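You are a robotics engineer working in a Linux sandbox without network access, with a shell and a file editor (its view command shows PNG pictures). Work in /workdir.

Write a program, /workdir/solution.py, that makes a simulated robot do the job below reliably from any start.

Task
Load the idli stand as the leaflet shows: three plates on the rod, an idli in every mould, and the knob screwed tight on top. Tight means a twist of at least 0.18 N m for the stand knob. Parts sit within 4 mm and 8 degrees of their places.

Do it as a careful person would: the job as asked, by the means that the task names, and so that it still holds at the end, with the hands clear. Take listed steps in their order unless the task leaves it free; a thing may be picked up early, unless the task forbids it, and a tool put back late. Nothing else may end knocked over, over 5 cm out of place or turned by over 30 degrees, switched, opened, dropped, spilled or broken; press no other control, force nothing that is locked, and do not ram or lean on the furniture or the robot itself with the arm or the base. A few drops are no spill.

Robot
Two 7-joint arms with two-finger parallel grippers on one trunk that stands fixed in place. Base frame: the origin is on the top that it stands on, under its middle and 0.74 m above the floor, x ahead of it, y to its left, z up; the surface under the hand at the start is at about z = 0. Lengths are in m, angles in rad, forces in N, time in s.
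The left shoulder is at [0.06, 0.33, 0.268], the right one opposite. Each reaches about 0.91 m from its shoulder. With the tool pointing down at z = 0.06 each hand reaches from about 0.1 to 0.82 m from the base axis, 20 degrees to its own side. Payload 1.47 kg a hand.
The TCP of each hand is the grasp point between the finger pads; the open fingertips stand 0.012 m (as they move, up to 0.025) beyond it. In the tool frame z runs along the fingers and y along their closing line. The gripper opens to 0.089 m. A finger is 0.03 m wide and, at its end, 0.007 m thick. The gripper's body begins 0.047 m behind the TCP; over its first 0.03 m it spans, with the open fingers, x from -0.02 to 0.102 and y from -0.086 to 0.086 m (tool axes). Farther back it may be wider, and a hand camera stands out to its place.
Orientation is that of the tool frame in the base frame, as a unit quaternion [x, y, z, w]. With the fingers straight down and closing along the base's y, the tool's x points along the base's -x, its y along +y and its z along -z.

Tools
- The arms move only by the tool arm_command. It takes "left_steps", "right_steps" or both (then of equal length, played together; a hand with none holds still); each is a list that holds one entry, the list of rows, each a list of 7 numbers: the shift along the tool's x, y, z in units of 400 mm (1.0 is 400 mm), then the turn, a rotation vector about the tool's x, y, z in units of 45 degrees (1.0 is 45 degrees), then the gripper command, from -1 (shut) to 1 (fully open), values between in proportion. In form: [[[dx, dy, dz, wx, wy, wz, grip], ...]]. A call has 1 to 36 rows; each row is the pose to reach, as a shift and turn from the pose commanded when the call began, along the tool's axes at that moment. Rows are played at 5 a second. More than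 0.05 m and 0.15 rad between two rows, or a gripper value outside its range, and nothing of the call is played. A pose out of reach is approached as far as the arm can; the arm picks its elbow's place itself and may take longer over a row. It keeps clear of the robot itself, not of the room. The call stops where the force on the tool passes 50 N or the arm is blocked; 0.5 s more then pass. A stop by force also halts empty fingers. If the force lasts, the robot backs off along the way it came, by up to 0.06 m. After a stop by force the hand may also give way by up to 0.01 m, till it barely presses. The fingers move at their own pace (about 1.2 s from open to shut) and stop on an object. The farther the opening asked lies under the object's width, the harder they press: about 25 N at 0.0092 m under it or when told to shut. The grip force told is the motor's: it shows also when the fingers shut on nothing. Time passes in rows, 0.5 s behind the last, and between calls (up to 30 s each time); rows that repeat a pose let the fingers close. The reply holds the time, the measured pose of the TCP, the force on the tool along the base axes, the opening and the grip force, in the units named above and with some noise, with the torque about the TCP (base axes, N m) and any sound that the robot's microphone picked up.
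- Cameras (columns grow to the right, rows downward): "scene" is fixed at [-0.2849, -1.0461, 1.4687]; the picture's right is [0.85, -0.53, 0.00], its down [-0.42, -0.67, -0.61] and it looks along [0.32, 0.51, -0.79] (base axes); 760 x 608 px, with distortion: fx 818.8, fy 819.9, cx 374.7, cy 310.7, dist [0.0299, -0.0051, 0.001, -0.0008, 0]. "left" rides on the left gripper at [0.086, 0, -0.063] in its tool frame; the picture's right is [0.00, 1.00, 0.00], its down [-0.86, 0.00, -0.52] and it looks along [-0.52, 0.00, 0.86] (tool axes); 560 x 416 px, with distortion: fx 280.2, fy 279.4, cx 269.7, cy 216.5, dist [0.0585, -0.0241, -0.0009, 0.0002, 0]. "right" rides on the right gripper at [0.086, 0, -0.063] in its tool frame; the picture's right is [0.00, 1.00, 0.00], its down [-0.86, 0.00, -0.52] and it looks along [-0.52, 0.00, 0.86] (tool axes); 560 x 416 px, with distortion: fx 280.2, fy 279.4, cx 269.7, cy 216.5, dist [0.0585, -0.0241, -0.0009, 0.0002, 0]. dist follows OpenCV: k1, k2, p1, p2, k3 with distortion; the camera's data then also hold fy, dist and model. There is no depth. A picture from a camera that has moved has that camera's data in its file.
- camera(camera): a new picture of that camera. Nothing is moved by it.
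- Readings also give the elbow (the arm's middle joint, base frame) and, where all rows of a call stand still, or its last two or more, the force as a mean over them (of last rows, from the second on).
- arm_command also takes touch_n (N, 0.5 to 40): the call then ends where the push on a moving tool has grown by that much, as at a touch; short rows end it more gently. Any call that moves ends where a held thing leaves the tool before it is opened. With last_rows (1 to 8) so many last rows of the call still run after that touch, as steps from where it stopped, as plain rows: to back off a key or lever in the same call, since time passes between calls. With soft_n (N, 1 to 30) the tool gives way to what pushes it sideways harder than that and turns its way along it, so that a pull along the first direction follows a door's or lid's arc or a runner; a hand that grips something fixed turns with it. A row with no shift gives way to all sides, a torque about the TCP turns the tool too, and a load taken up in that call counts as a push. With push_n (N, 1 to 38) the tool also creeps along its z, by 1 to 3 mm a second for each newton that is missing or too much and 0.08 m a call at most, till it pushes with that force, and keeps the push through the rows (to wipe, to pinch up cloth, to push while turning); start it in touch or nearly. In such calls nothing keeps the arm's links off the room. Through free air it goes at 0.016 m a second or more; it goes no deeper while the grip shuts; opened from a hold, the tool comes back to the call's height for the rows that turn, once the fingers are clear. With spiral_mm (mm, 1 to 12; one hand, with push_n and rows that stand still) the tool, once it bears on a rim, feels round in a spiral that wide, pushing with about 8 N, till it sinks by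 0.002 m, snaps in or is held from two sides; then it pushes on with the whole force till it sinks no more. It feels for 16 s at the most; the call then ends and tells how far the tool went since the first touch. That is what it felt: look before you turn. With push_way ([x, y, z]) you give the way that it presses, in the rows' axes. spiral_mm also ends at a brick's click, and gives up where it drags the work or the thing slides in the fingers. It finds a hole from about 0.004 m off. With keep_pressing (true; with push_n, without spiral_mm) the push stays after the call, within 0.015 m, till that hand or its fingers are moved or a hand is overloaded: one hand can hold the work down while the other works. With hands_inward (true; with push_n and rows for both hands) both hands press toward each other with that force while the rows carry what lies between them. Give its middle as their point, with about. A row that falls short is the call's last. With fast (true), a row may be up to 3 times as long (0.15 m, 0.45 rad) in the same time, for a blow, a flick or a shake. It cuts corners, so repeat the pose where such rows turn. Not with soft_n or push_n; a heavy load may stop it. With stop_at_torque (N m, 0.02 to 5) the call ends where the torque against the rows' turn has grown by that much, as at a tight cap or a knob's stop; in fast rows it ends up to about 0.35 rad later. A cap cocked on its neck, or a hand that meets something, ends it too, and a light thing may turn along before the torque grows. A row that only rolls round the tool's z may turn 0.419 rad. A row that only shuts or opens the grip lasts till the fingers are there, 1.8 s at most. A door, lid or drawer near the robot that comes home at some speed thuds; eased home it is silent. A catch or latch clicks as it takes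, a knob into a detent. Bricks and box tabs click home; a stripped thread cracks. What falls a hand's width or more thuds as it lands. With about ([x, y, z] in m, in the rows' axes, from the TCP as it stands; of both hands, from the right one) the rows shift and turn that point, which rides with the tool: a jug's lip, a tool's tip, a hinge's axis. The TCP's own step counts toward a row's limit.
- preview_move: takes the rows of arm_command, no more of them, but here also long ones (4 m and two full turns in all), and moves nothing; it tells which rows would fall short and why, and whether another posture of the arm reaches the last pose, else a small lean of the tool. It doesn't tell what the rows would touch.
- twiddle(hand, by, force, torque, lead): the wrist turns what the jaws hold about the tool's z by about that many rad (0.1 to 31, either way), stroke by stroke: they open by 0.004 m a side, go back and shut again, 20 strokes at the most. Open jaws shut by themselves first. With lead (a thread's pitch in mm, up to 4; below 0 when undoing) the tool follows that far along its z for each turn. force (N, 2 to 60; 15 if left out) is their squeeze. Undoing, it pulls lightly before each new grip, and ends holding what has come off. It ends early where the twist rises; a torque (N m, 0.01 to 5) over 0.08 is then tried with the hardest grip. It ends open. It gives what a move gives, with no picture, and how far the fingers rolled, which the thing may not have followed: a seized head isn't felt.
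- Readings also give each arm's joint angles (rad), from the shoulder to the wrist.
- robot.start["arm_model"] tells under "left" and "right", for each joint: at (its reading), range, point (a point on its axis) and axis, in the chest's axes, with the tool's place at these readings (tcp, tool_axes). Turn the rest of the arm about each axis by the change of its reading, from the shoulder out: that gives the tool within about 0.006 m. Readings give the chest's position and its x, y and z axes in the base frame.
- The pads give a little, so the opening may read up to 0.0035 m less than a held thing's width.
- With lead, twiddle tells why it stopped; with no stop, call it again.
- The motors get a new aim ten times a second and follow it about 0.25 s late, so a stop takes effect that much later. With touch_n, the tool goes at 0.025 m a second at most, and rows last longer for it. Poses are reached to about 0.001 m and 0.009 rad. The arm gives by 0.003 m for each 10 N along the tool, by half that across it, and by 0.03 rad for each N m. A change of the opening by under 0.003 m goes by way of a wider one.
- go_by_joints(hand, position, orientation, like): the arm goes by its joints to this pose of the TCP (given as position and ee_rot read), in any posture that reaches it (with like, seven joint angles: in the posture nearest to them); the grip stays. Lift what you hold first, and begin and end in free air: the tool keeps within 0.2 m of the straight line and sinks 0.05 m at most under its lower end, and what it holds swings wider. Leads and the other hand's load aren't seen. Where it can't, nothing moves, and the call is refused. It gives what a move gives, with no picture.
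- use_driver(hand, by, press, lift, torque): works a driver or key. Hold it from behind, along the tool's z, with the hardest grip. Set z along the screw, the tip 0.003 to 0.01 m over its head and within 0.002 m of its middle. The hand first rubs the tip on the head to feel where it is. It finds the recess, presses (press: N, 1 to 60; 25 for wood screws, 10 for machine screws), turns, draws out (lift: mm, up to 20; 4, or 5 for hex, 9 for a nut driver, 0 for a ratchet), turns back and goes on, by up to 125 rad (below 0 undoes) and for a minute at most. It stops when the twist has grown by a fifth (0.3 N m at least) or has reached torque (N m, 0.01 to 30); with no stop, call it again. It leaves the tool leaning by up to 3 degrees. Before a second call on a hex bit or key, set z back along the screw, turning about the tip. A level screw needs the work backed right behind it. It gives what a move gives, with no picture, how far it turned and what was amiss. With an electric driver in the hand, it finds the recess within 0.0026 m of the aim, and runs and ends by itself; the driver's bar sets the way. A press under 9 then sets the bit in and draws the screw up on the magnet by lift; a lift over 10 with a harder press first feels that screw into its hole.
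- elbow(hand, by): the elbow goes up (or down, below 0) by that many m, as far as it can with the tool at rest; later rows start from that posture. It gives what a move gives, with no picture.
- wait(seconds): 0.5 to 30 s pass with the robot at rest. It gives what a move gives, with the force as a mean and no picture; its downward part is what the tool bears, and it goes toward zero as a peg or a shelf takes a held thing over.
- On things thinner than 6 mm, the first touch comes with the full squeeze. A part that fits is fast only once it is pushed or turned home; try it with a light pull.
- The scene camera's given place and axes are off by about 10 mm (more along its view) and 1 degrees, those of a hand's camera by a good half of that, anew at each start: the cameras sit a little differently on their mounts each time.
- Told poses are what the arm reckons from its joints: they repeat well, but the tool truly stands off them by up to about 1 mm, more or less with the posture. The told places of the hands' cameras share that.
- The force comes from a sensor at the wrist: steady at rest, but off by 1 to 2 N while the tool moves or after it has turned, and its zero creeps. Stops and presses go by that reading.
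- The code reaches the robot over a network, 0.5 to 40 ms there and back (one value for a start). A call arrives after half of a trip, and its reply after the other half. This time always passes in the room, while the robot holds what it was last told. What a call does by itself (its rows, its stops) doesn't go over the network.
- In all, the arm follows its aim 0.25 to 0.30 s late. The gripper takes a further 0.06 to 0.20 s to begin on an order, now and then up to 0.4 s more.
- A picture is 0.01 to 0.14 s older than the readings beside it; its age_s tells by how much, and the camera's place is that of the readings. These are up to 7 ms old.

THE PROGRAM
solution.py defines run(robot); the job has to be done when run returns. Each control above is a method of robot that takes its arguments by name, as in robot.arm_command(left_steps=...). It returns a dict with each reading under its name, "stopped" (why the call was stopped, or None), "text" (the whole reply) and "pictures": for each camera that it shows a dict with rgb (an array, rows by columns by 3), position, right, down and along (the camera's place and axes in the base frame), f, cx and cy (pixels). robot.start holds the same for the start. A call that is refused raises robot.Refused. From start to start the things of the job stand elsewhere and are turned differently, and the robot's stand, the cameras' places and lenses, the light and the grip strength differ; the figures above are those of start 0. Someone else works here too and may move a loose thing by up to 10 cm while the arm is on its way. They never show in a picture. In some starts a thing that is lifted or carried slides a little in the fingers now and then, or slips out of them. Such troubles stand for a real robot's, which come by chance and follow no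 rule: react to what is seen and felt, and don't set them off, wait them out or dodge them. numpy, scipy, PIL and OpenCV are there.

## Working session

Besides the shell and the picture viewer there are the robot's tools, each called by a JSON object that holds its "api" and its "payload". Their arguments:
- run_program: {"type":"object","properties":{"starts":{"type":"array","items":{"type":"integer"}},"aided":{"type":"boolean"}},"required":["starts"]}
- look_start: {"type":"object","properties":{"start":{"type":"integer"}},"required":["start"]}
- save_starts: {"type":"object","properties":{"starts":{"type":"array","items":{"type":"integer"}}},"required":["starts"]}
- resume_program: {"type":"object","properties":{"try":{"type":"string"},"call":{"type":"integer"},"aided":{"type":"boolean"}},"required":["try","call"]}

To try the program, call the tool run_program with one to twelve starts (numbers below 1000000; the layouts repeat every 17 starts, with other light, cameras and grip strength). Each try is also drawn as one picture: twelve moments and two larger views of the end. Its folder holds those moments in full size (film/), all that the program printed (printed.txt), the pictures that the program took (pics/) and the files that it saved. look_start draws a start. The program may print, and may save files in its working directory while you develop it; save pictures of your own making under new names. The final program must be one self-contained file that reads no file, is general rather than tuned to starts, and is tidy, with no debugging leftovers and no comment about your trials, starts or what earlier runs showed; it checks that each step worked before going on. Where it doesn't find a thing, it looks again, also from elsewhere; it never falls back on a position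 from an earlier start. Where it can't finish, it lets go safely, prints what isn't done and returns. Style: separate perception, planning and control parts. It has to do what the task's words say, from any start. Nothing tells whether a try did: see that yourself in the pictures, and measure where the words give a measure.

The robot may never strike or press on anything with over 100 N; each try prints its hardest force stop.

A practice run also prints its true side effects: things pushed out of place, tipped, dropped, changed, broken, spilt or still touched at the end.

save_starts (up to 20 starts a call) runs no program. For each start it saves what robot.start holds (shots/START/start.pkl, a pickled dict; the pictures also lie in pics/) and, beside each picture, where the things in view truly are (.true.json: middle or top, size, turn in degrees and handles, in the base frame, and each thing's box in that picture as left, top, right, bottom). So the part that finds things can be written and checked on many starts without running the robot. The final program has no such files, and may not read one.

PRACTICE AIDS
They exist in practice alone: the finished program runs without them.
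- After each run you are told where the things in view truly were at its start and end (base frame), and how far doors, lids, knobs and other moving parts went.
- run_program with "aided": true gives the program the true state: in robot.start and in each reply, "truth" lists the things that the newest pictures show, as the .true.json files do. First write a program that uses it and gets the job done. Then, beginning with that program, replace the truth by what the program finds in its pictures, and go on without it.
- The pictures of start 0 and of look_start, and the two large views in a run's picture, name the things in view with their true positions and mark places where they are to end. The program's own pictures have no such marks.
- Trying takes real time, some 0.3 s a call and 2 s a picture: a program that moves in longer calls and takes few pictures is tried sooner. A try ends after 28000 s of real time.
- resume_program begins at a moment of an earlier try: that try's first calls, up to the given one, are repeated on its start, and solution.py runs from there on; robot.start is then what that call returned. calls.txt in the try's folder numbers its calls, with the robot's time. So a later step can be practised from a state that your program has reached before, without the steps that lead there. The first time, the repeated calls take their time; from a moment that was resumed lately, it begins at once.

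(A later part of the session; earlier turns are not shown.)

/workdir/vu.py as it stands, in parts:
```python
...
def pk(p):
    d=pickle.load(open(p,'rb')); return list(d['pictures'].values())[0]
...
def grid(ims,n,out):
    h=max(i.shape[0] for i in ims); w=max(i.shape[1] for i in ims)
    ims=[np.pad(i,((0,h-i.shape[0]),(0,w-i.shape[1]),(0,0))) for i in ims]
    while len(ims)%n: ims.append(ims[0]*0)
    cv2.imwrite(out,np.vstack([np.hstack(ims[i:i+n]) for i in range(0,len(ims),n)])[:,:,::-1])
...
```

```bash
cd /workdir && ls && cat kin.py lib0.py cam0.py vu.py && ls runs shots | head -80
```

```text
cam0.py
kin.py
lib0.py
pics
runs
shots
solution.py
start0
v
vu.py
import numpy as np
from scipy.spatial.transform import Rotation as Rot
def rodrigues(a, t):
    K=np.array([[0,-a[2],a[1]],[a[2],0,-a[0]],[-a[1],a[0],0]])
    return np.eye(3)+np.sin(t)*K+(1-np.cos(t))*K@K
class Kin:
    def __init__(s, start, h):
        m=start['arm_model'][h]; s.at=np.array(m['at']); s.rng=np.array(m['range'])
        c=np.array([0,0,start['chest position'][2]])
        s.pt=np.array(m['point'])+c; s.ax=np.array(m['axis']); s.ax/=np.linalg.norm(s.ax,axis=1)[:,None]
        s.tcp=np.array(m['tcp'])+c; s.R0=Rot.from_matrix(np.array(m['tool_axes']).T).as_matrix()
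    def fk(s,q):
        R=np.eye(3); t=np.zeros(3); P=[];A=[]
        for i in range(7):
            P.append(R@s.pt[i]+t); A.append(R@s.ax[i])
            Ri=rodrigues(s.ax[i],q[i]-s.at[i]); t=t+R@(s.pt[i]-Ri@s.pt[i]); R=R@Ri
        return R@s.tcp+t, R@s.R0, np.array(P), np.array(A)
    def ik(s,p,R,q0,n=60):
        q=np.array(q0,float)
        for _ in range(n):
            x,Rx,P,A=s.fk(q)
            e=np.r_[p-x,0.3*Rot.from_matrix(R@Rx.T).as_rotvec()]
            J=np.vstack([np.cross(A,x-P).T,0.3*A.T])
            Ji=J.T@np.linalg.inv(J@J.T+1e-4*np.eye(6))
            z=np.zeros(7); z[2]=-0.3*q[2]; z[4]=-0.3*q[4]
            d=Ji@e+(np.eye(7)-np.linalg.pinv(J)@J)@z
            q=np.clip(q+d*min(1,0.4/np.abs(d).max()),s.rng[:,0],s.rng[:,1])
        return q,np.linalg.norm(e)
import numpy as np, pickle, json
from scipy.spatial.transform import Rotation as Rot

DOWN = Rot.from_quat([0, 1, 0, 0])
def pose_R(yaw, pitch=0.0):
    """yaw about base z; pitch about the tool's y"""
    return Rot.from_euler('z', yaw) * DOWN * Rot.from_euler('y', pitch)

class Ctl:
    def __init__(s, robot):
        s.r = robot; s.last = robot.start
        s.p = {h: np.array(robot.start[h+'_position']) for h in ('left','right')}
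        s.R = {h: Rot.from_quat(robot.start[h+'_ee_rot']) for h in ('left','right')}
        s.g = {h: min(1,robot.start[h+'_opening']/0.089*2-1) for h in ('left','right')}
        s.n=0
    def rows(s, h, p, R, g, step=0.045, rstep=0.14, hold=0):
        d = s.R[h].inv().apply(np.array(p) - s.p[h]); w = (s.R[h].inv()*R).as_rotvec()
        n = int(max(1, np.ceil(np.linalg.norm(d)/step), np.ceil(np.linalg.norm(w)/rstep)))
        rows = [[*(d*k/n/0.4), *(w*k/n/(np.pi/4)), g] for k in range(1, n+1)]
        return [[float(x) for x in r] for r in rows + [rows[-1]]*hold]
    def move(s, h, p=None, R=None, opening=None, step=0.045, rstep=0.14, hold=0, quiet=False, **kw):
        p = s.p[h] if p is None else np.array(p, float); R = s.R[h] if R is None else R
        g = s.g[h] if opening is None else opening/0.089*2-1
        r = s.r.arm_command(**{h+'_steps': [s.rows(h,p,R,g,step,rstep,hold)]}, **kw)
        s.last = r; s.g[h] = g
        e=np.array(r[h+'_position'])-p
        if r['stopped'] or kw or np.linalg.norm(e)>0.004:
            s.p[h] = np.array(r[h+'_position']); s.R[h] = Rot.from_quat(r[h+'_ee_rot'])
        else:
            s.p[h] = p; s.R[h] = R
        if not quiet: print(h, 't',r['time_s'], 'pos', r[h+'_position'], 'err', np.round(e*1000,1), 'rot', np.round(np.degrees((Rot.from_quat(r[h+'_ee_rot'])*R.inv()).as_rotvec()),2), 'F', r[h+'_contact_force'], 'M', r[h+'_moment'], 'op', r[h+'_opening'], r[h+'_gripper_force'], 'q', r[h+'_joint angles'], r['stopped'], list(r.get('pictures',{})))
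        return r
    def snap(s, cam, name):
        r = s.r.camera(camera=cam)
        pickle.dump(r, open(f'{name}.pkl','wb'))
        return r
    def joint(s, h, p, R):
        k = Kin(s.r.start if 'arm_model' in s.r.start else s.model, h); sg = 1 if h=='right' else -1
        az = np.arctan2(p[1]-k.pt[0][1], p[0]-k.pt[0][0]); best=None
        for q7 in (-2,0,2):
            q,e = k.ik(np.array(p), R.as_matrix(), [sg*az,0,0,2,0,1,q7])
            c=e*100+abs(q[2])+abs(q[4])
            if best is None or c<best[0]: best=(c,q,e)
        try:
            r = s.r.go_by_joints(hand=h, position=[float(x) for x in p], orientation=[float(x) for x in R.as_quat()], like=[float(x) for x in best[1]])
        except s.r.Refused as ex:
            print('REFUSED',h,p,ex); return None
        s.last=r; s.p[h]=np.array(p,float); s.R[h]=R
        print(h,'J t',r['time_s'],'err',np.round((np.array(r[h+'_position'])-p)*1000,1),'like',np.round(best[1],2),'got',r[h+'_joint angles'],r['stopped'])
        return r
    def view(s, h, target, dist, yaw, pitch, name):
        R=pose_R(yaw,pitch); p=np.array(target)-R.apply(np.array([0.086,0,-0.063])+dist*np.array([-0.517,0,0.856]))
        if s.joint(h,p,R): 
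            s.r.wait(seconds=0.5)
            r=s.r.camera(camera=h); r['reading']=s.r.wait(seconds=0.5); r['cmd']=(p,R.as_quat())
            pickle.dump(r, open(f'{name}.pkl','wb'))
import numpy as np, cv2
from scipy.spatial.transform import Rotation as Rot
from scipy import ndimage as ndi
class View:
    def __init__(s,pic,m=np.zeros(6)):
        s.pic=pic; s.rgb=pic['rgb']; s.K=np.array([[pic['f'],0,pic['cx']],[0,pic.get('fy',pic['f']),pic['cy']],[0,0,1.]]); s.dist=np.array(pic.get('dist',np.zeros(5)),float)
        s.R0=Rot.from_matrix(np.array([pic['right'],pic['down'],pic['along']]).T).as_matrix(); s.p0=np.array(pic['position']); s.set(m)
    def set(s,m):
        s.p=s.p0+s.R0@m[:3]; s.R=s.R0@Rot.from_rotvec(m[3:6]).as_matrix(); return s
    def project(s,X):
        c=(np.asarray(X,float)-s.p)@s.R; x=c[...,0]/c[...,2]; y=c[...,1]/c[...,2]; k1,k2,p1,p2,k3=s.dist; r=x*x+y*y; g=1+r*(k1+r*(k2+r*k3))
        return np.stack([(x*g+2*p1*x*y+p2*(r+2*x*x))*s.K[0,0]+s.K[0,2],(y*g+p1*(r+2*y*y)+2*p2*x*y)*s.K[1,1]+s.K[1,2]],-1)
    def rays(s,uv):
        n=cv2.undistortPoints(np.asarray(uv,float).reshape(-1,1,2),s.K,s.dist).reshape(-1,2); d=np.c_[n,np.ones(len(n))]@s.R.T; return d/np.linalg.norm(d,axis=1)[:,None]
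    def plane(s,uv,z,ax=2):
        d=s.rays(uv); return s.p+d*((z-s.p[ax])/d[:,ax])[:,None]
def dots(rgb,sig=1.2,thr=0.05):
    g=np.log(cv2.cvtColor(rgb,cv2.COLOR_RGB2GRAY).astype(float)+10)
    a,b,c=[ndi.gaussian_filter(g,sig,order=o)*sig**2 for o in((0,2),(1,1),(2,0))]
    l=(a+c)/2-np.hypot((a-c)/2,b)
    ys,xs=np.nonzero((l==ndi.maximum_filter(l,5))&(l>thr)); k=(ys>1)&(xs>1)&(ys<414)&(xs<558); ys,xs=ys[k],xs[k]
    t=a+c
    dx=(t[ys,xs+1]-t[ys,xs-1])/(2*(2*t[ys,xs]-t[ys,xs+1]-t[ys,xs-1])); dy=(t[ys+1,xs]-t[ys-1,xs])/(2*(2*t[ys,xs]-t[ys+1,xs]-t[ys-1,xs]))
    return np.c_[xs+dx,ys+dy],l[ys,xs]
def tri(vs,uvs):
    A=np.zeros((3,3));b=np.zeros(3)
    for v,u in zip(vs,uvs):
        d=v.rays(u)[0]; M=np.eye(3)-np.outer(d,d); A+=M; b+=M@v.p
    return np.linalg.solve(A,b)
import pickle,cv2,numpy as np,json,glob,os
def pk(p):
    d=pickle.load(open(p,'rb')); return list(d['pictures'].values())[0]
def pic(p):
    d=json.load(open(p.replace('.png','.json')))
    d={k:(np.array(v) if isinstance(v,list) else v) for k,v in d.items()}
    d['rgb']=cv2.imread(p)[:,:,::-1].copy(); return d
def grid(ims,n,out):
    h=max(i.shape[0] for i in ims); w=max(i.shape[1] for i in ims)
    ims=[np.pad(i,((0,h-i.shape[0]),(0,w-i.shape[1]),(0,0))) for i in ims]
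    while len(ims)%n: ims.append(ims[0]*0)
    cv2.imwrite(out,np.vstack([np.hstack(ims[i:i+n]) for i in range(0,len(ims),n)])[:,:,::-1])
def rect(v,o,ex,ey,xr,yr,s,stepmm=10):
    """picture of a plane; xr,yr in mm; s px per mm; y up"""
    xs=np.arange(xr[0],xr[1],1/s); ys=np.arange(yr[1],yr[0],-1/s)
    X=np.array(o)+xs[None,:,None]*np.array(ex)/1000+ys[:,None,None]*np.array(ey)/1000
    uv=v.project(X).astype(np.float32); im=cv2.remap(v.rgb,uv[...,0],uv[...,1],cv2.INTER_CUBIC)
    im=(255*(im/255)**0.7).astype(np.uint8); g=im.copy()
    for x in range(int(np.ceil(xr[0]/stepmm))*stepmm,int(xr[1]),stepmm):
        c=int(round((x-xr[0])*s)); cv2.line(g,(c,0),(c,9999),(255,0,0),1); 
        for I in (g,im): cv2.putText(I,str(x),(c+1,12),0,0.35,(255,255,0))
    for y in range(int(np.ceil(yr[0]/stepmm))*stepmm,int(yr[1]),stepmm):
        c=int(round((yr[1]-y)*s)); cv2.line(g,(0,c),(9999,c),(255,0,0),1)
        for I in (g,im): cv2.putText(I,str(y),(0,c-2),0,0.35,(255,255,0))
    return cv2.addWeighted(im,0.7,g,0.3,0)
def side(v,o,*a):
    d=np.array(o)-v.p; d[2]=0; d/=np.linalg.norm(d)
    return rect(v,o,[d[1],-d[0],0],[0,0,1],*a)
runs:
002_start0
003_start0
004_start0
005_start0
006_start0
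007_start0
008_start0
009_start0

shots:
0
1
10
11
12
13
14
15
16
17
18
19
2
20
21
22
23
24
25
26
27
28
29
3
30
31
32
33
34
35
36
37
38
39
4
40
41
42
43
44
45
46
47
48
49
5
50
51
52
53
54
55
56
6
7
8
9
```

```bash
cd /workdir && cat solution.py; cat /tmp/ba.py; ls runs/003_start0 runs/005_start0 | head -200
```

```text
import numpy as np
from scipy.spatial.transform import Rotation as Rot
def rodrigues(a, t):
    K=np.array([[0,-a[2],a[1]],[a[2],0,-a[0]],[-a[1],a[0],0]])
    return np.eye(3)+np.sin(t)*K+(1-np.cos(t))*K@K
class Kin:
    def __init__(s, start, h):
        m=start['arm_model'][h]; s.at=np.array(m['at']); s.rng=np.array(m['range'])
        c=np.array([0,0,start['chest position'][2]])
        s.pt=np.array(m['point'])+c; s.ax=np.array(m['axis']); s.ax/=np.linalg.norm(s.ax,axis=1)[:,None]
        s.tcp=np.array(m['tcp'])+c; s.R0=Rot.from_matrix(np.array(m['tool_axes']).T).as_matrix()
    def fk(s,q):
        R=np.eye(3); t=np.zeros(3); P=[];A=[]
        for i in range(7):
            P.append(R@s.pt[i]+t); A.append(R@s.ax[i])
            Ri=rodrigues(s.ax[i],q[i]-s.at[i]); t=t+R@(s.pt[i]-Ri@s.pt[i]); R=R@Ri
        return R@s.tcp+t, R@s.R0, np.array(P), np.array(A)
    def ik(s,p,R,q0,n=60):
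        q=np.array(q0,float)
        for _ in range(n):
            x,Rx,P,A=s.fk(q)
            e=np.r_[p-x,0.3*Rot.from_matrix(R@Rx.T).as_rotvec()]
            J=np.vstack([np.cross(A,x-P).T,0.3*A.T])
            Ji=J.T@np.linalg.inv(J@J.T+1e-4*np.eye(6))
            z=np.zeros(7); z[2]=-0.3*q[2]; z[4]=-0.3*q[4]
            d=Ji@e+(np.eye(7)-np.linalg.pinv(J)@J)@z
            q=np.clip(q+d*min(1,0.4/np.abs(d).max()),s.rng[:,0],s.rng[:,1])
        return q,np.linalg.norm(e)
import numpy as np, pickle, json
from scipy.spatial.transform import Rotation as Rot

DOWN = Rot.from_quat([0, 1, 0, 0])
def pose_R(yaw, pitch=0.0):
    """yaw about base z; pitch about the tool's y"""
    return Rot.from_euler('z', yaw) * DOWN * Rot.from_euler('y', pitch)

class Ctl:
    def __init__(s, robot):
        s.r = robot; s.last = robot.start
        s.p = {h: np.array(robot.start[h+'_position']) for h in ('left','right')}
        s.R = {h: Rot.from_quat(robot.start[h+'_ee_rot']) for h in ('left','right')}
        s.g = {h: min(1,robot.start[h+'_opening']/0.089*2-1) for h in ('left','right')}
        s.n=0
    def rows(s, h, p, R, g, step=0.045, rstep=0.14, hold=0):
        d = s.R[h].inv().apply(np.array(p) - s.p[h]); w = (s.R[h].inv()*R).as_rotvec()
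        n = int(max(1, np.ceil(np.linalg.norm(d)/step), np.ceil(np.linalg.norm(w)/rstep)))
        rows = [[*(d*k/n/0.4), *(w*k/n/(np.pi/4)), g] for k in range(1, n+1)]
        return [[float(x) for x in r] for r in rows + [rows[-1]]*hold]
    def move(s, h, p=None, R=None, opening=None, step=0.045, rstep=0.14, hold=0, quiet=False, **kw):
        p = s.p[h] if p is None else np.array(p, float); R = s.R[h] if R is None else R
        g = s.g[h] if opening is None else opening/0.089*2-1
        r = s.r.arm_command(**{h+'_steps': [s.rows(h,p,R,g,step,rstep,hold)]}, **kw)
        s.last = r; s.g[h] = g
        e=np.array(r[h+'_position'])-p
        if r['stopped'] or kw or np.linalg.norm(e)>0.004:
            s.p[h] = np.array(r[h+'_position']); s.R[h] = Rot.from_quat(r[h+'_ee_rot'])
        else:
            s.p[h] = p; s.R[h] = R
        if not quiet: print(h, 't',r['time_s'], 'pos', r[h+'_position'], 'err', np.round(e*1000,1), 'rot', np.round(np.degrees((Rot.from_quat(r[h+'_ee_rot'])*R.inv()).as_rotvec()),2), 'F', r[h+'_contact_force'], 'M', r[h+'_moment'], 'op', r[h+'_opening'], r[h+'_gripper_force'], 'q', r[h+'_joint angles'], r['stopped'], list(r.get('pictures',{})))
        return r
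    def snap(s, cam, name):
        r = s.r.camera(camera=cam)
        pickle.dump(r, open(f'{name}.pkl','wb'))
        return r
    def joint(s, h, p, R):
        k = Kin(s.r.start if 'arm_model' in s.r.start else s.model, h); sg = 1 if h=='right' else -1
        az = np.arctan2(p[1]-k.pt[0][1], p[0]-k.pt[0][0]); best=None
        for q7 in (-2,0,2):
            q,e = k.ik(np.array(p), R.as_matrix(), [sg*az,0,0,2,0,1,q7])
            c=e*100+abs(q[2])+abs(q[4])
            if best is None or c<best[0]: best=(c,q,e)
        try:
            r = s.r.go_by_joints(hand=h, position=[float(x) for x in p], orientation=[float(x) for x in R.as_quat()], like=[float(x) for x in best[1]])
        except s.r.Refused as ex:
            print('REFUSED',h,p,ex); return None
        s.last=r; s.p[h]=np.array(p,float); s.R[h]=R
        print(h,'J t',r['time_s'],'err',np.round((np.array(r[h+'_position'])-p)*1000,1),'like',np.round(best[1],2),'got',r[h+'_joint angles'],r['stopped'])
        return r
    def view(s, h, target, dist, yaw, pitch, name):
        R=pose_R(yaw,pitch); p=np.array(target)-R.apply(np.array([0.086,0,-0.063])+dist*np.array([-0.517,0,0.856]))
        if s.joint(h,p,R): 
            s.r.wait(seconds=0.5)
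            r=s.r.camera(camera=h); r['reading']=s.r.wait(seconds=0.5); r['cmd']=(p,R.as_quat())
            pickle.dump(r, open(f'{name}.pkl','wb'))

def tt(r):
    print('   TRUTH',[(x['name'][-5:],x['centre'],x['yaw'],x['tilt']) for x in r['truth'] if np.hypot(x['centre'][0]-0.268,x['centre'][1]+0.02)<0.02])
def tail(r): print('   >>',[l for l in r['text'].split('\n') if not l.startswith(('left','chest','right_j','right_e'))])

def run(robot):
    c = Ctl(robot); pi=np.pi; Z=np.array([0,0,1.])
    h='right' if robot.start['right_gripper_force']>10 else 'left'; c.g[h]=-1
    g=np.array([0.273,-0.019,0.184]) if h=='right' else c.p[h]+[0.001,0,0]
    for d in ([0.0015,0,0],[-0.0015,0,0],[0,0.003,0],[0,-0.002,0],[0.004,0,0]):
        c.move(h,g+d,hold=1,quiet=True); tt(c.last)
        r=c.move(h,g+d-Z*(0.009 if h=='right' else 0.014),step=0.002,touch_n=6); tt(r)
        c.move(h,g+d,quiet=True)
import sys; sys.path.insert(0,'/workdir')
from vu import *; from cam0 import *
from scipy.optimize import least_squares
np.set_printoptions(precision=3,suppress=True)
R='runs/003_start0/'
V=[View(pk(R+f'p{i}.pkl')) for i in (0,1,2,3,4,6,7,8,9)]
D=[dots(v.rgb,1.0,0.012)[0] for v in V]
def model(x):
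    cx,cy,a,rm,rd,z,ph=x
    return np.array([[cx+rm*np.cos(a+i*2*np.pi/3)+rd*np.cos(a+ph+j*np.pi/3),cy+rm*np.sin(a+i*2*np.pi/3)+rd*np.sin(a+ph+j*np.pi/3),z] for i in range(3) for j in range(6)])
P=V[1].plane(D[1],0.001); P=P[np.hypot(P[:,0]-.332,P[:,1]-.44)<0.07]; print((P[:,:2]-P[:,:2].mean(0))*1000)
best=None
for ph in (0,np.pi/6):
  x=np.r_[np.zeros(6),0.332,0.44,np.radians(75),0.0475,0.008,0.001,ph]
  M=[]
  for v,d in zip(V,D):
    u=v.project(model(x[6:])); sc=[]
    for s in (d[:,None]-u[None]).reshape(-1,2):
        if np.hypot(*s)<30: sc.append((np.minimum(np.linalg.norm((u+s)[:,None]-d[None],axis=2).min(1),6).sum(),tuple(s)))
    s=min(sc)[1]; e=np.linalg.norm((u+s)[:,None]-d[None],axis=2); k=e.min(1)<6; M.append((k,d[e.argmin(1)][k]))
  f=lambda x:np.concatenate([(v.set(x[:6]).project(model(x[6:]))[k]-d).ravel() for v,(k,d) in zip(V,M)])
  r=least_squares(f,x,loss='soft_l1',x_scale=0.001); x=r.x
  print([int(k.sum()) for k,d in M],np.median(np.abs(r.fun)),x[:3]*1000,np.degrees(x[3:6]),x[[6,7,9,10,11]]*1000,np.degrees(x[[8,12]]))
  if best is None or r.cost<best[0]: best=(r.cost,x,M)
_,x,M=best
for v,(k,d) in zip(V,M):
    e=v.set(x[:6]).plane(d,x[11])-model(x[6:])[k]; print(np.median(e,0)*1000,np.std(e,0)*1000)
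np.save('/tmp/m0.npy',x)
runs/003_start0:
calls.txt
f0.pkl
f1.pkl
f2.pkl
f3.pkl
f4.pkl
f5.pkl
f6.pkl
f7.pkl
film
film.png
g0.pkl
g1.pkl
g2.pkl
g3.pkl
g4.pkl
g5.pkl
g6.pkl
gr0.pkl
gr1.pkl
gr2.pkl
gr3.pkl
gr4.pkl
gr5.pkl
gr6.pkl
k0.pkl
k1.pkl
k2.pkl
k3.pkl
m0.pkl
m1.pkl
m2.pkl
m3.pkl
p0.pkl
p1.pkl
p10.pkl
p2.pkl
p3.pkl
p4.pkl
p5.pkl
p6.pkl
p7.pkl
p8.pkl
p9.pkl
pics
printed.txt
solution.py

runs/005_start0:
at0.pkl
at1.pkl
at2.pkl
calls.txt
down0.pkl
down1.pkl
down2.pkl
film
film.png
held0.pkl
held1.pkl
held2.pkl
iat00.pkl
iat01.pkl
iat02.pkl
iat10.pkl
iat11.pkl
iat12.pkl
iat20.pkl
iat21.pkl
iat22.pkl
idown00.pkl
idown01.pkl
idown02.pkl
idown10.pkl
idown11.pkl
idown12.pkl
idown20.pkl
idown21.pkl
idown22.pkl
iheld00.pkl
iheld01.pkl
iheld02.pkl
iheld10.pkl
iheld11.pkl
iheld12.pkl
iheld20.pkl
iheld21.pkl
iheld22.pkl
ion00.pkl
ion01.pkl
ion02.pkl
ion10.pkl
ion11.pkl
ion12.pkl
ion20.pkl
ion21.pkl
ion22.pkl
ipre00.pkl
ipre01.pkl
ipre02.pkl
ipre10.pkl
ipre11.pkl
ipre12.pkl
ipre20.pkl
ipre21.pkl
ipre22.pkl
kat.pkl
kheld.pkl
kover.pkl
kpre.pkl
on0.pkl
on1.pkl
on2.pkl
over0.pkl
over1.pkl
over2.pkl
pics
pre0.pkl
pre1.pkl
pre2.pkl
printed.txt
solution.py
```

View /workdir/start0/pics/000_scene.png

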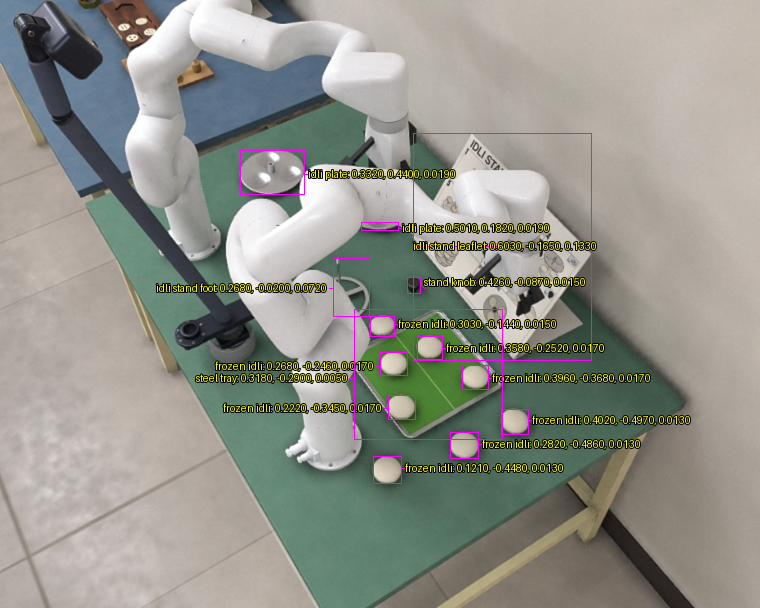

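```bash
cd /workdir && sed -n '/^def tt/,$p;/^def run/,$p' runs/005_start0/solution.py | head -120; python3 -c "
import pickle,json,numpy as np
d=pickle.load(open('shots/0/start.pkl','rb'))
print(d.keys()); print(d['arm_model'])
import glob
print(glob.glob('shots/0/*')+glob.glob('shots/0/pics/*'))
print(open(glob.glob('shots/0/pics/*scene*.true.json')[0]).read()[:3000])
"
```

```text
def tt(r):
    print('   TRUTH',[(x['name'][-5:],x['centre'],x['yaw'],x['tilt']) for x in r['truth'] if np.hypot(x['centre'][0]-0.268,x['centre'][1]+0.02)<0.09])
def run(robot):
def run(robot):
    c = Ctl(robot); pi=np.pi; F=np.array([0.268,-0.02,0]); Z=np.array([0,0,1.])
    c = Ctl(robot); pi=np.pi; F=np.array([0.268,-0.02,0]); Z=np.array([0,0,1.])
    c.joint('right',[0.35,-0.35,0.2],pose_R(pi,0))
    c.joint('right',[0.35,-0.35,0.2],pose_R(pi,0))
    c.joint('left',[0.38,0.27,0.15],pose_R(1.0,0))
    c.joint('left',[0.38,0.27,0.15],pose_R(1.0,0))
    c.move('left',[0.38,0.27,0.12],opening=0.04)
    c.move('left',[0.38,0.27,0.12],opening=0.04)
    plates=[([0.3325,0.4403,0],1.0,0.745),([0.501,0.182,0],0.5,0.57),([0.208,0.181,0],0.2,0.148)]
    plates=[([0.3325,0.4403,0],1.0,0.745),([0.501,0.182,0],0.5,0.57),([0.208,0.181,0],0.2,0.148)]
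    idlis=[[([0.358,-0.252,0.004],0.0065,0,0,None),([0.268,-0.246,0.004],0.0025,0.003,0,None),([0.303,-0.144,0.002],0.0065,0,0,pi/2)],
    idlis=[[([0.358,-0.252,0.004],0.0065,0,0,None),([0.268,-0.246,0.004],0.0025,0.003,0,None),([0.303,-0.144,0.002],0.0065,0,0,pi/2)],
           [([0.396,-0.368,0.004],0.0065,0,0.004,None),([0.402,-0.497,0],0.0065,0.006,0,None),([0.282,-0.486,0],0.0095,0,0,None)],[([0.222,-0.345,0.004],-0.35,0,0,-0.09),([0.112,-0.091,0],0.0065,0,0,None),([0.121,-0.448,0],-0.5,0,0,-1.09)]]
           [([0.396,-0.368,0.004],0.0065,0,0.004,None),([0.402,-0.497,0],0.0065,0.006,0,None),([0.282,-0.486,0],0.0095,0,0,None)],[([0.222,-0.345,0.004],-0.35,0,0,-0.09),([0.112,-0.091,0],0.0065,0,0,None),([0.121,-0.448,0],-0.5,0,0,-1.09)]]
    for k,(p,y0,y1) in enumerate(plates):
    for k,(p,y0,y1) in enumerate(plates):
        R=pose_R(y0,0.54); g=np.array(p)+Z*0.030-R.apply([0,0,0.015])
        R=pose_R(y0,0.54); g=np.array(p)+Z*0.030-R.apply([0,0,0.015])
        c.joint('left',g+Z*0.08,R); c.move('left',opening=0.04,quiet=True); t=c.snap('left',f'pre{k}')['truth']; q=min([x['centre'] for x in t if x['name']=='idli plate'],key=lambda x:np.hypot(x[0]-p[0],x[1]-p[1])); print('PLATE',p,q); g[:2]+=np.array(q[:2])-p[:2]; c.move('left',g+Z*0.08)
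        c.joint('left',g+Z*0.08,R); c.move('left',opening=0.04,quiet=True); t=c.snap('left',f'pre{k}')['truth']; q=min([x['centre'] for x in t if x['name']=='idli plate'],key=lambda x:np.hypot(x[0]-p[0],x[1]-p[1])); print('PLATE',p,q); g[:2]+=np.array(q[:2])-p[:2]; c.move('left',g+Z*0.08)
        c.move('left',g,step=0.02); c.snap('left',f'at{k}')
        c.move('left',g,step=0.02); c.snap('left',f'at{k}')
        c.move('left',opening=0); c.move('left',g+Z*0.16,hold=2); c.snap('left',f'held{k}')
        c.move('left',opening=0); c.move('left',g+Z*0.16,hold=2); c.snap('left',f'held{k}')
        R=pose_R(y1,0.54); g=F+Z*0.030-R.apply([0,0,0.015])
        R=pose_R(y1,0.54); g=F+Z*0.030-R.apply([0,0,0.015])
        c.move('left',g+Z*0.16,R); c.move('left',g+Z*0.149,hold=2); tt(c.snap('left',f'over{k}'))
        c.move('left',g+Z*0.16,R); c.move('left',g+Z*0.149,hold=2); tt(c.snap('left',f'over{k}'))
        r=c.move('left',g+Z*0.135,step=0.001,touch_n=2)
        r=c.move('left',g+Z*0.135,step=0.001,touch_n=2)
        if r['stopped']:
        if r['stopped']:
            r=c.move('left',hold=3,push_n=4,spiral_mm=3,push_way=[float(x) for x in R.inv().apply(-Z)]); print(r['text'][-400:])
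            r=c.move('left',hold=3,push_n=4,spiral_mm=3,push_way=[float(x) for x in R.inv().apply(-Z)]); print(r['text'][-400:])
            g[:2]=c.p['left'][:2]
            g[:2]=c.p['left'][:2]
        c.move('left',g+Z*(0.014+0.038*k),R,step=0.004,touch_n=4); tt(c.snap('left',f'down{k}'))
        c.move('left',g+Z*(0.014+0.038*k),R,step=0.004,touch_n=4); tt(c.snap('left',f'down{k}'))
        c.move('left',opening=0.04); c.move('left',g+Z*0.17); tt(c.snap('left',f'on{k}'))
        c.move('left',opening=0.04); c.move('left',g+Z*0.17); tt(c.snap('left',f'on{k}'))
        c.move('left',[0.35,0.3,0.22],pose_R(0.8,0.3),quiet=True)
        c.move('left',[0.35,0.3,0.22],pose_R(0.8,0.3),quiet=True)
        for j,(q,tip,dr,dt,yy) in enumerate(idlis[k]):
        for j,(q,tip,dr,dt,yy) in enumerate(idlis[k]):
            R=pose_R(pi if yy is None else yy+pi,0); g=np.array(q)+Z*(tip+0.021); pit=0
            R=pose_R(pi if yy is None else yy+pi,0); g=np.array(q)+Z*(tip+0.021); pit=0
            if tip<0: pit=tip; R=pose_R(yy+pi,pit); g=np.array(q)+Z*0.0125-R.apply([0,0,0.018])
            if tip<0: pit=tip; R=pose_R(yy+pi,pit); g=np.array(q)+Z*0.0125-R.apply([0,0,0.018])
            c.joint('right',g+Z*0.12,R); c.move('right',opening=0.07,quiet=True); c.snap('right',f'ipre{k}{j}')
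            c.joint('right',g+Z*0.12,R); c.move('right',opening=0.07,quiet=True); c.snap('right',f'ipre{k}{j}')
            c.move('right',g,step=0.02,quiet=True); c.snap('right',f'iat{k}{j}'); c.move('right',opening=0.048); c.move('right',[g[0],g[1],0.19],hold=2); c.snap('right',f'iheld{k}{j}')
            c.move('right',g,step=0.02,quiet=True); c.snap('right',f'iat{k}{j}'); c.move('right',opening=0.048); c.move('right',[g[0],g[1],0.19],hold=2); c.snap('right',f'iheld{k}{j}')
            a=np.radians(60*(k+1)+120*j); u=np.array([np.cos(a),np.sin(a),0]); g=F+u*(0.047+dr)+np.cross(Z,u)*dt+Z*(0.018+0.038*k+0.012+0.021)
            a=np.radians(60*(k+1)+120*j); u=np.array([np.cos(a),np.sin(a),0]); g=F+u*(0.047+dr)+np.cross(Z,u)*dt+Z*(0.018+0.038*k+0.012+0.021)
            if pit: a+=pi; g=g-Z*0.021+Z*0.011-pose_R(a,pit).apply([0,0,0.018])
            if pit: a+=pi; g=g-Z*0.021+Z*0.011-pose_R(a,pit).apply([0,0,0.018])
            if abs((a-1.0+pi)%(2*pi)-pi)<0.4: a+=0.4
            if abs((a-1.0+pi)%(2*pi)-pi)<0.4: a+=0.4
            c.joint('right',[g[0],g[1],0.19],pose_R(a,pit)); c.move('right',g+Z*0.008,step=0.02,quiet=True)
            c.joint('right',[g[0],g[1],0.19],pose_R(a,pit)); c.move('right',g+Z*0.008,step=0.02,quiet=True)
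            c.move('right',g-Z*0.004,step=0.001,touch_n=1.5); tt(c.snap('right',f'idown{k}{j}'))
            c.move('right',g-Z*0.004,step=0.001,touch_n=1.5); tt(c.snap('right',f'idown{k}{j}'))
            c.move('right',opening=0.066,quiet=True); c.move('right',[g[0],g[1],0.19],quiet=True); tt(c.snap('right',f'ion{k}{j}'))
            c.move('right',opening=0.066,quiet=True); c.move('right',[g[0],g[1],0.19],quiet=True); tt(c.snap('right',f'ion{k}{j}'))
        c.joint('right',[0.35,-0.35,0.2],pose_R(pi,0))
        c.joint('right',[0.35,-0.35,0.2],pose_R(pi,0))
    R=pose_R(pi+0.5,0); g=np.array([0.426,-0.087,0.012+0.024])
    R=pose_R(pi+0.5,0); g=np.array([0.426,-0.087,0.012+0.024])
    c.joint('right',g+Z*0.1,pose_R(pi+1.5,0)); c.move('right',opening=0.06); c.snap('right','kpre'); c.move('right',g,step=0.02); c.snap('right','kat'); c.move('right',opening=0.02)
    c.joint('right',g+Z*0.1,pose_R(pi+1.5,0)); c.move('right',opening=0.06); c.snap('right','kpre'); c.move('right',g,step=0.02); c.snap('right','kat'); c.move('right',opening=0.02)
    c.move('right',g+Z*0.16); c.snap('right','kheld'); c.move('right',F+Z*(0.036+0.16),R);  c.move('right',F+Z*(0.036+0.149),hold=2); tt(c.snap('right','kover'))
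    c.move('right',g+Z*0.16); c.snap('right','kheld'); c.move('right',F+Z*(0.036+0.16),R);  c.move('right',F+Z*(0.036+0.149),hold=2); tt(c.snap('right','kover'))
dict_keys(['stopped', 'text', 'time_s', 'left_position', 'left_ee_rot', 'left_contact_force', 'left_moment', 'left_opening', 'left_gripper_force', 'left_joint angles', 'left_elbow', 'right_position', 'right_ee_rot', 'right_contact_force', 'right_moment', 'right_opening', 'right_gripper_force', 'right_joint angles', 'right_elbow', 'chest position', 'chest axes', 'pictures', 'arm_model'])
{'left': {'at': [0.76184, 0.04677, 0.07732, 1.69471, -0.00349, 1.40028, -2.30174], 'range': [[-3.05433, 3.05433], [-2.02458, 2.05949], [-3.05433, 3.05433], [-0.05236, 3.15905], [-3.05433, 3.05433], [-1.65806, 3.10669], [-3.05433, 3.05433]], 'point': [[0.06, 0.33, 0.0], [0.06, 0.33, 0.0], [0.0699, 0.3205, 0.2927], [0.105, 0.2815, 0.2903], [0.3393, 0.0206, 0.3085], [0.3393, 0.0206, 0.3085], [0.3901, -0.0359, 0.2115]], 'axis': [[0.0, 0.0, -1.0], [0.6902, 0.7236, 0.0], [-0.0339, 0.0323, -0.9989], [0.744, 0.6682, -0.0036], [-0.658, 0.7336, 0.1697], [0.7444, 0.6677, -0.0002], [0.0001, 0.0001, 1.0]], 'slides': [False, False, False, False, False, False, False], 'tcp': [0.39, -0.036, 0.0617], 'tool_axes': [[-1.0, -0.0003, 0.0001], [-0.0003, 1.0, -0.0001], [-0.0001, -0.0001, -1.0]]}, 'right': {'at': [-1.01683, -0.4688, 0.74875, 2.19475, 0.32358, 1.31563, 2.73266], 'range': [[-3.05433, 3.05433], [-2.02458, 2.05949], [-3.05433, 3.05433], [-0.05236, 3.15905], [-3.05433, 3.05433], [-1.65806, 3.10669], [-3.05433, 3.05433]], 'point': [[0.06, -0.33, 0.0], [0.06, -0.33, 0.0], [-0.0096, -0.2174, 0.2614], [0.0388, -0.2278, 0.2788], [0.3697, -0.3444, 0.2634], [0.3697, -0.3444, 0.2634], [0.4394, -0.3746, 0.1663]], 'axis': [[0.0, 0.0, 1.0], [0.8504, 0.5261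, 0.0], [-0.2377, 0.3842, 0.8921], [0.3034, 0.9019, -0.3076], [0.8877, -0.3848, -0.2527], [0.3978, 0.9175, 0.0001], [-0.0001, 0.0001, -1.0]], 'slides': [False, False, False, False, False, False, False], 'tcp': [0.4394, -0.3746, 0.0165], 'tool_axes': [[-1.0, 0.0001, 0.0001], [0.0001, 1.0, 0.0001], [-0.0001, 0.0001, -1.0]]}}
['shots/0/start.pkl', 'shots/0/pics', 'shots/0/pics/000_scene.png', 'shots/0/pics/000_left.json', 'shots/0/pics/000_left.png', 'shots/0/pics/000_scene.json', 'shots/0/pics/000_scene.true.json', 'shots/0/pics/000_right.true.json', 'shots/0/pics/000_right.png', 'shots/0/pics/000_left.true.json', 'shots/0/pics/000_right.json']
{"time_s": 0.0, "things": [{"name": "idli stand foot", "centre": [0.268, -0.02, 0.072], "size": [0.132, 0.132, 0.145], "yaw": -90.0, "tilt": 0, "foot_top_z": [0.0, 0.145], "box": [333, 258, 369, 316]}, {"name": "idli plate", "centre": [0.208, 0.181, 0.019], "size": [0.166, 0.166, 0.038], "yaw": -87.0, "tilt": 0, "foot_top_z": [0.0, 0.038]}, {"name": "frozen idli", "centre": [0.303, -0.144, 0.015], "size": [0.056, 0.056, 0.025], "yaw": -125.0, "tilt": 11, "foot_top_z": [-0.005, 0.034], "box": [370, 316, 394, 336]}, {"name": "frozen idli", "centre": [0.222, -0.345, 0.017], "size": [0.056, 0.056, 0.025], "yaw": -17.0, "tilt": 0, "foot_top_z": [0.004, 0.029], "box": [388, 395, 415, 419]}, {"name": "frozen idli", "centre": [0.121, -0.448, 0.013], "size": [0.056, 0.056, 0.025], "yaw": -23.0, "tilt": 0, "foot_top_z": [0.0, 0.025], "box": [373, 456, 401, 483]}, {"name": "idli plate", "centre": [0.501, 0.182, 0.019], "size": [0.166, 0.166, 0.038], "yaw": -34.0, "tilt": 0, "foot_top_z": [0.0, 0.038], "box": [361, 222, 398, 230]}, {"name": "frozen idli", "centre": [0.402, -0.497, 0.013], "size": [0.056, 0.056, 0.025], "yaw": -97.0, "tilt": 0,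 "foot_top_z": [0.0, 0.025], "box": [501, 409, 528, 434]}, {"name": "frozen idli", "centre": [0.282, -0.486, 0.013], "size": [0.056, 0.056, 0.025], "yaw": 162.0, "tilt": 0, "foot_top_z": [0.0, 0.025], "box": [450, 432, 478, 458]}, {"name": "idli plate", "centre": [0.332, 0.44, 0.019], "size": [0.166, 0.166, 0.038], "yaw": 45.0, "tilt": 0, "foot_top_z": [0.0, 0.038], "box": [240, 150, 304, 194]}, {"name": "frozen idli", "centre": [0.268, -0.246, 0.017], "size": [0.056, 0.056, 0.025], "yaw": 95.0, "tilt": 0, "foot_top_z": [0.004, 0.029], "box": [380, 352, 407, 375]}, {"name": "frozen idli", "centre": [0.358, -0.252, 0.017], "size": [0.056, 0.056, 0.025], "yaw": -118.0, "tilt": 0, "foot_top_z": [0.004, 0.029], "box": [417, 336, 442, 359]}, {"name": "frozen idli", "centre": [0.396, -0.368, 0.017], "size": [0.056, 0.056, 0.025], "yaw": -90.0, "tilt": 0, "foot_top_z": [0.004, 0.029], "box": [462, 365, 488, 389]}, {"name": "stand knob", "centre": [0.426, -0.087, 0.015], "size": [0.032, 0.032, 0.03], "yaw": -158.0, "tilt": 0, "foot_top_z": [0.0, 0.03], "box": [407, 277, 420, 293]}, {"name": "steel tray", "centre": [0.318, -0.29, 0.005], "size": [0.25, 0.25, 0.009], "yaw": -90.0, "tilt": 0, "foot_top_z": [0.0, 0.009], "box": [354, 309, 502, 439]}, {"name": "idli stand leaflet", "centre": [0.603, -0.165, 0.133], "size": [0.42, 0.193, 0.265], "yaw": -92.0, "tilt": 0, "foot_top_z": [0.0, 0.265], "box": [413, 133, 591, 360]}]}
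```

```bash
cd /workdir && python3 -c "
from vu import *
R='runs/005_start0/'
n=['pre0','held0','over0','down0','ipre00','iheld00','idown01','ion02','over1','idown21','kheld','kover']
grid([pk(R+x+'.pkl')['rgb'] for x in n],3,'v/a.png')
"
```

```text
(no output)
```

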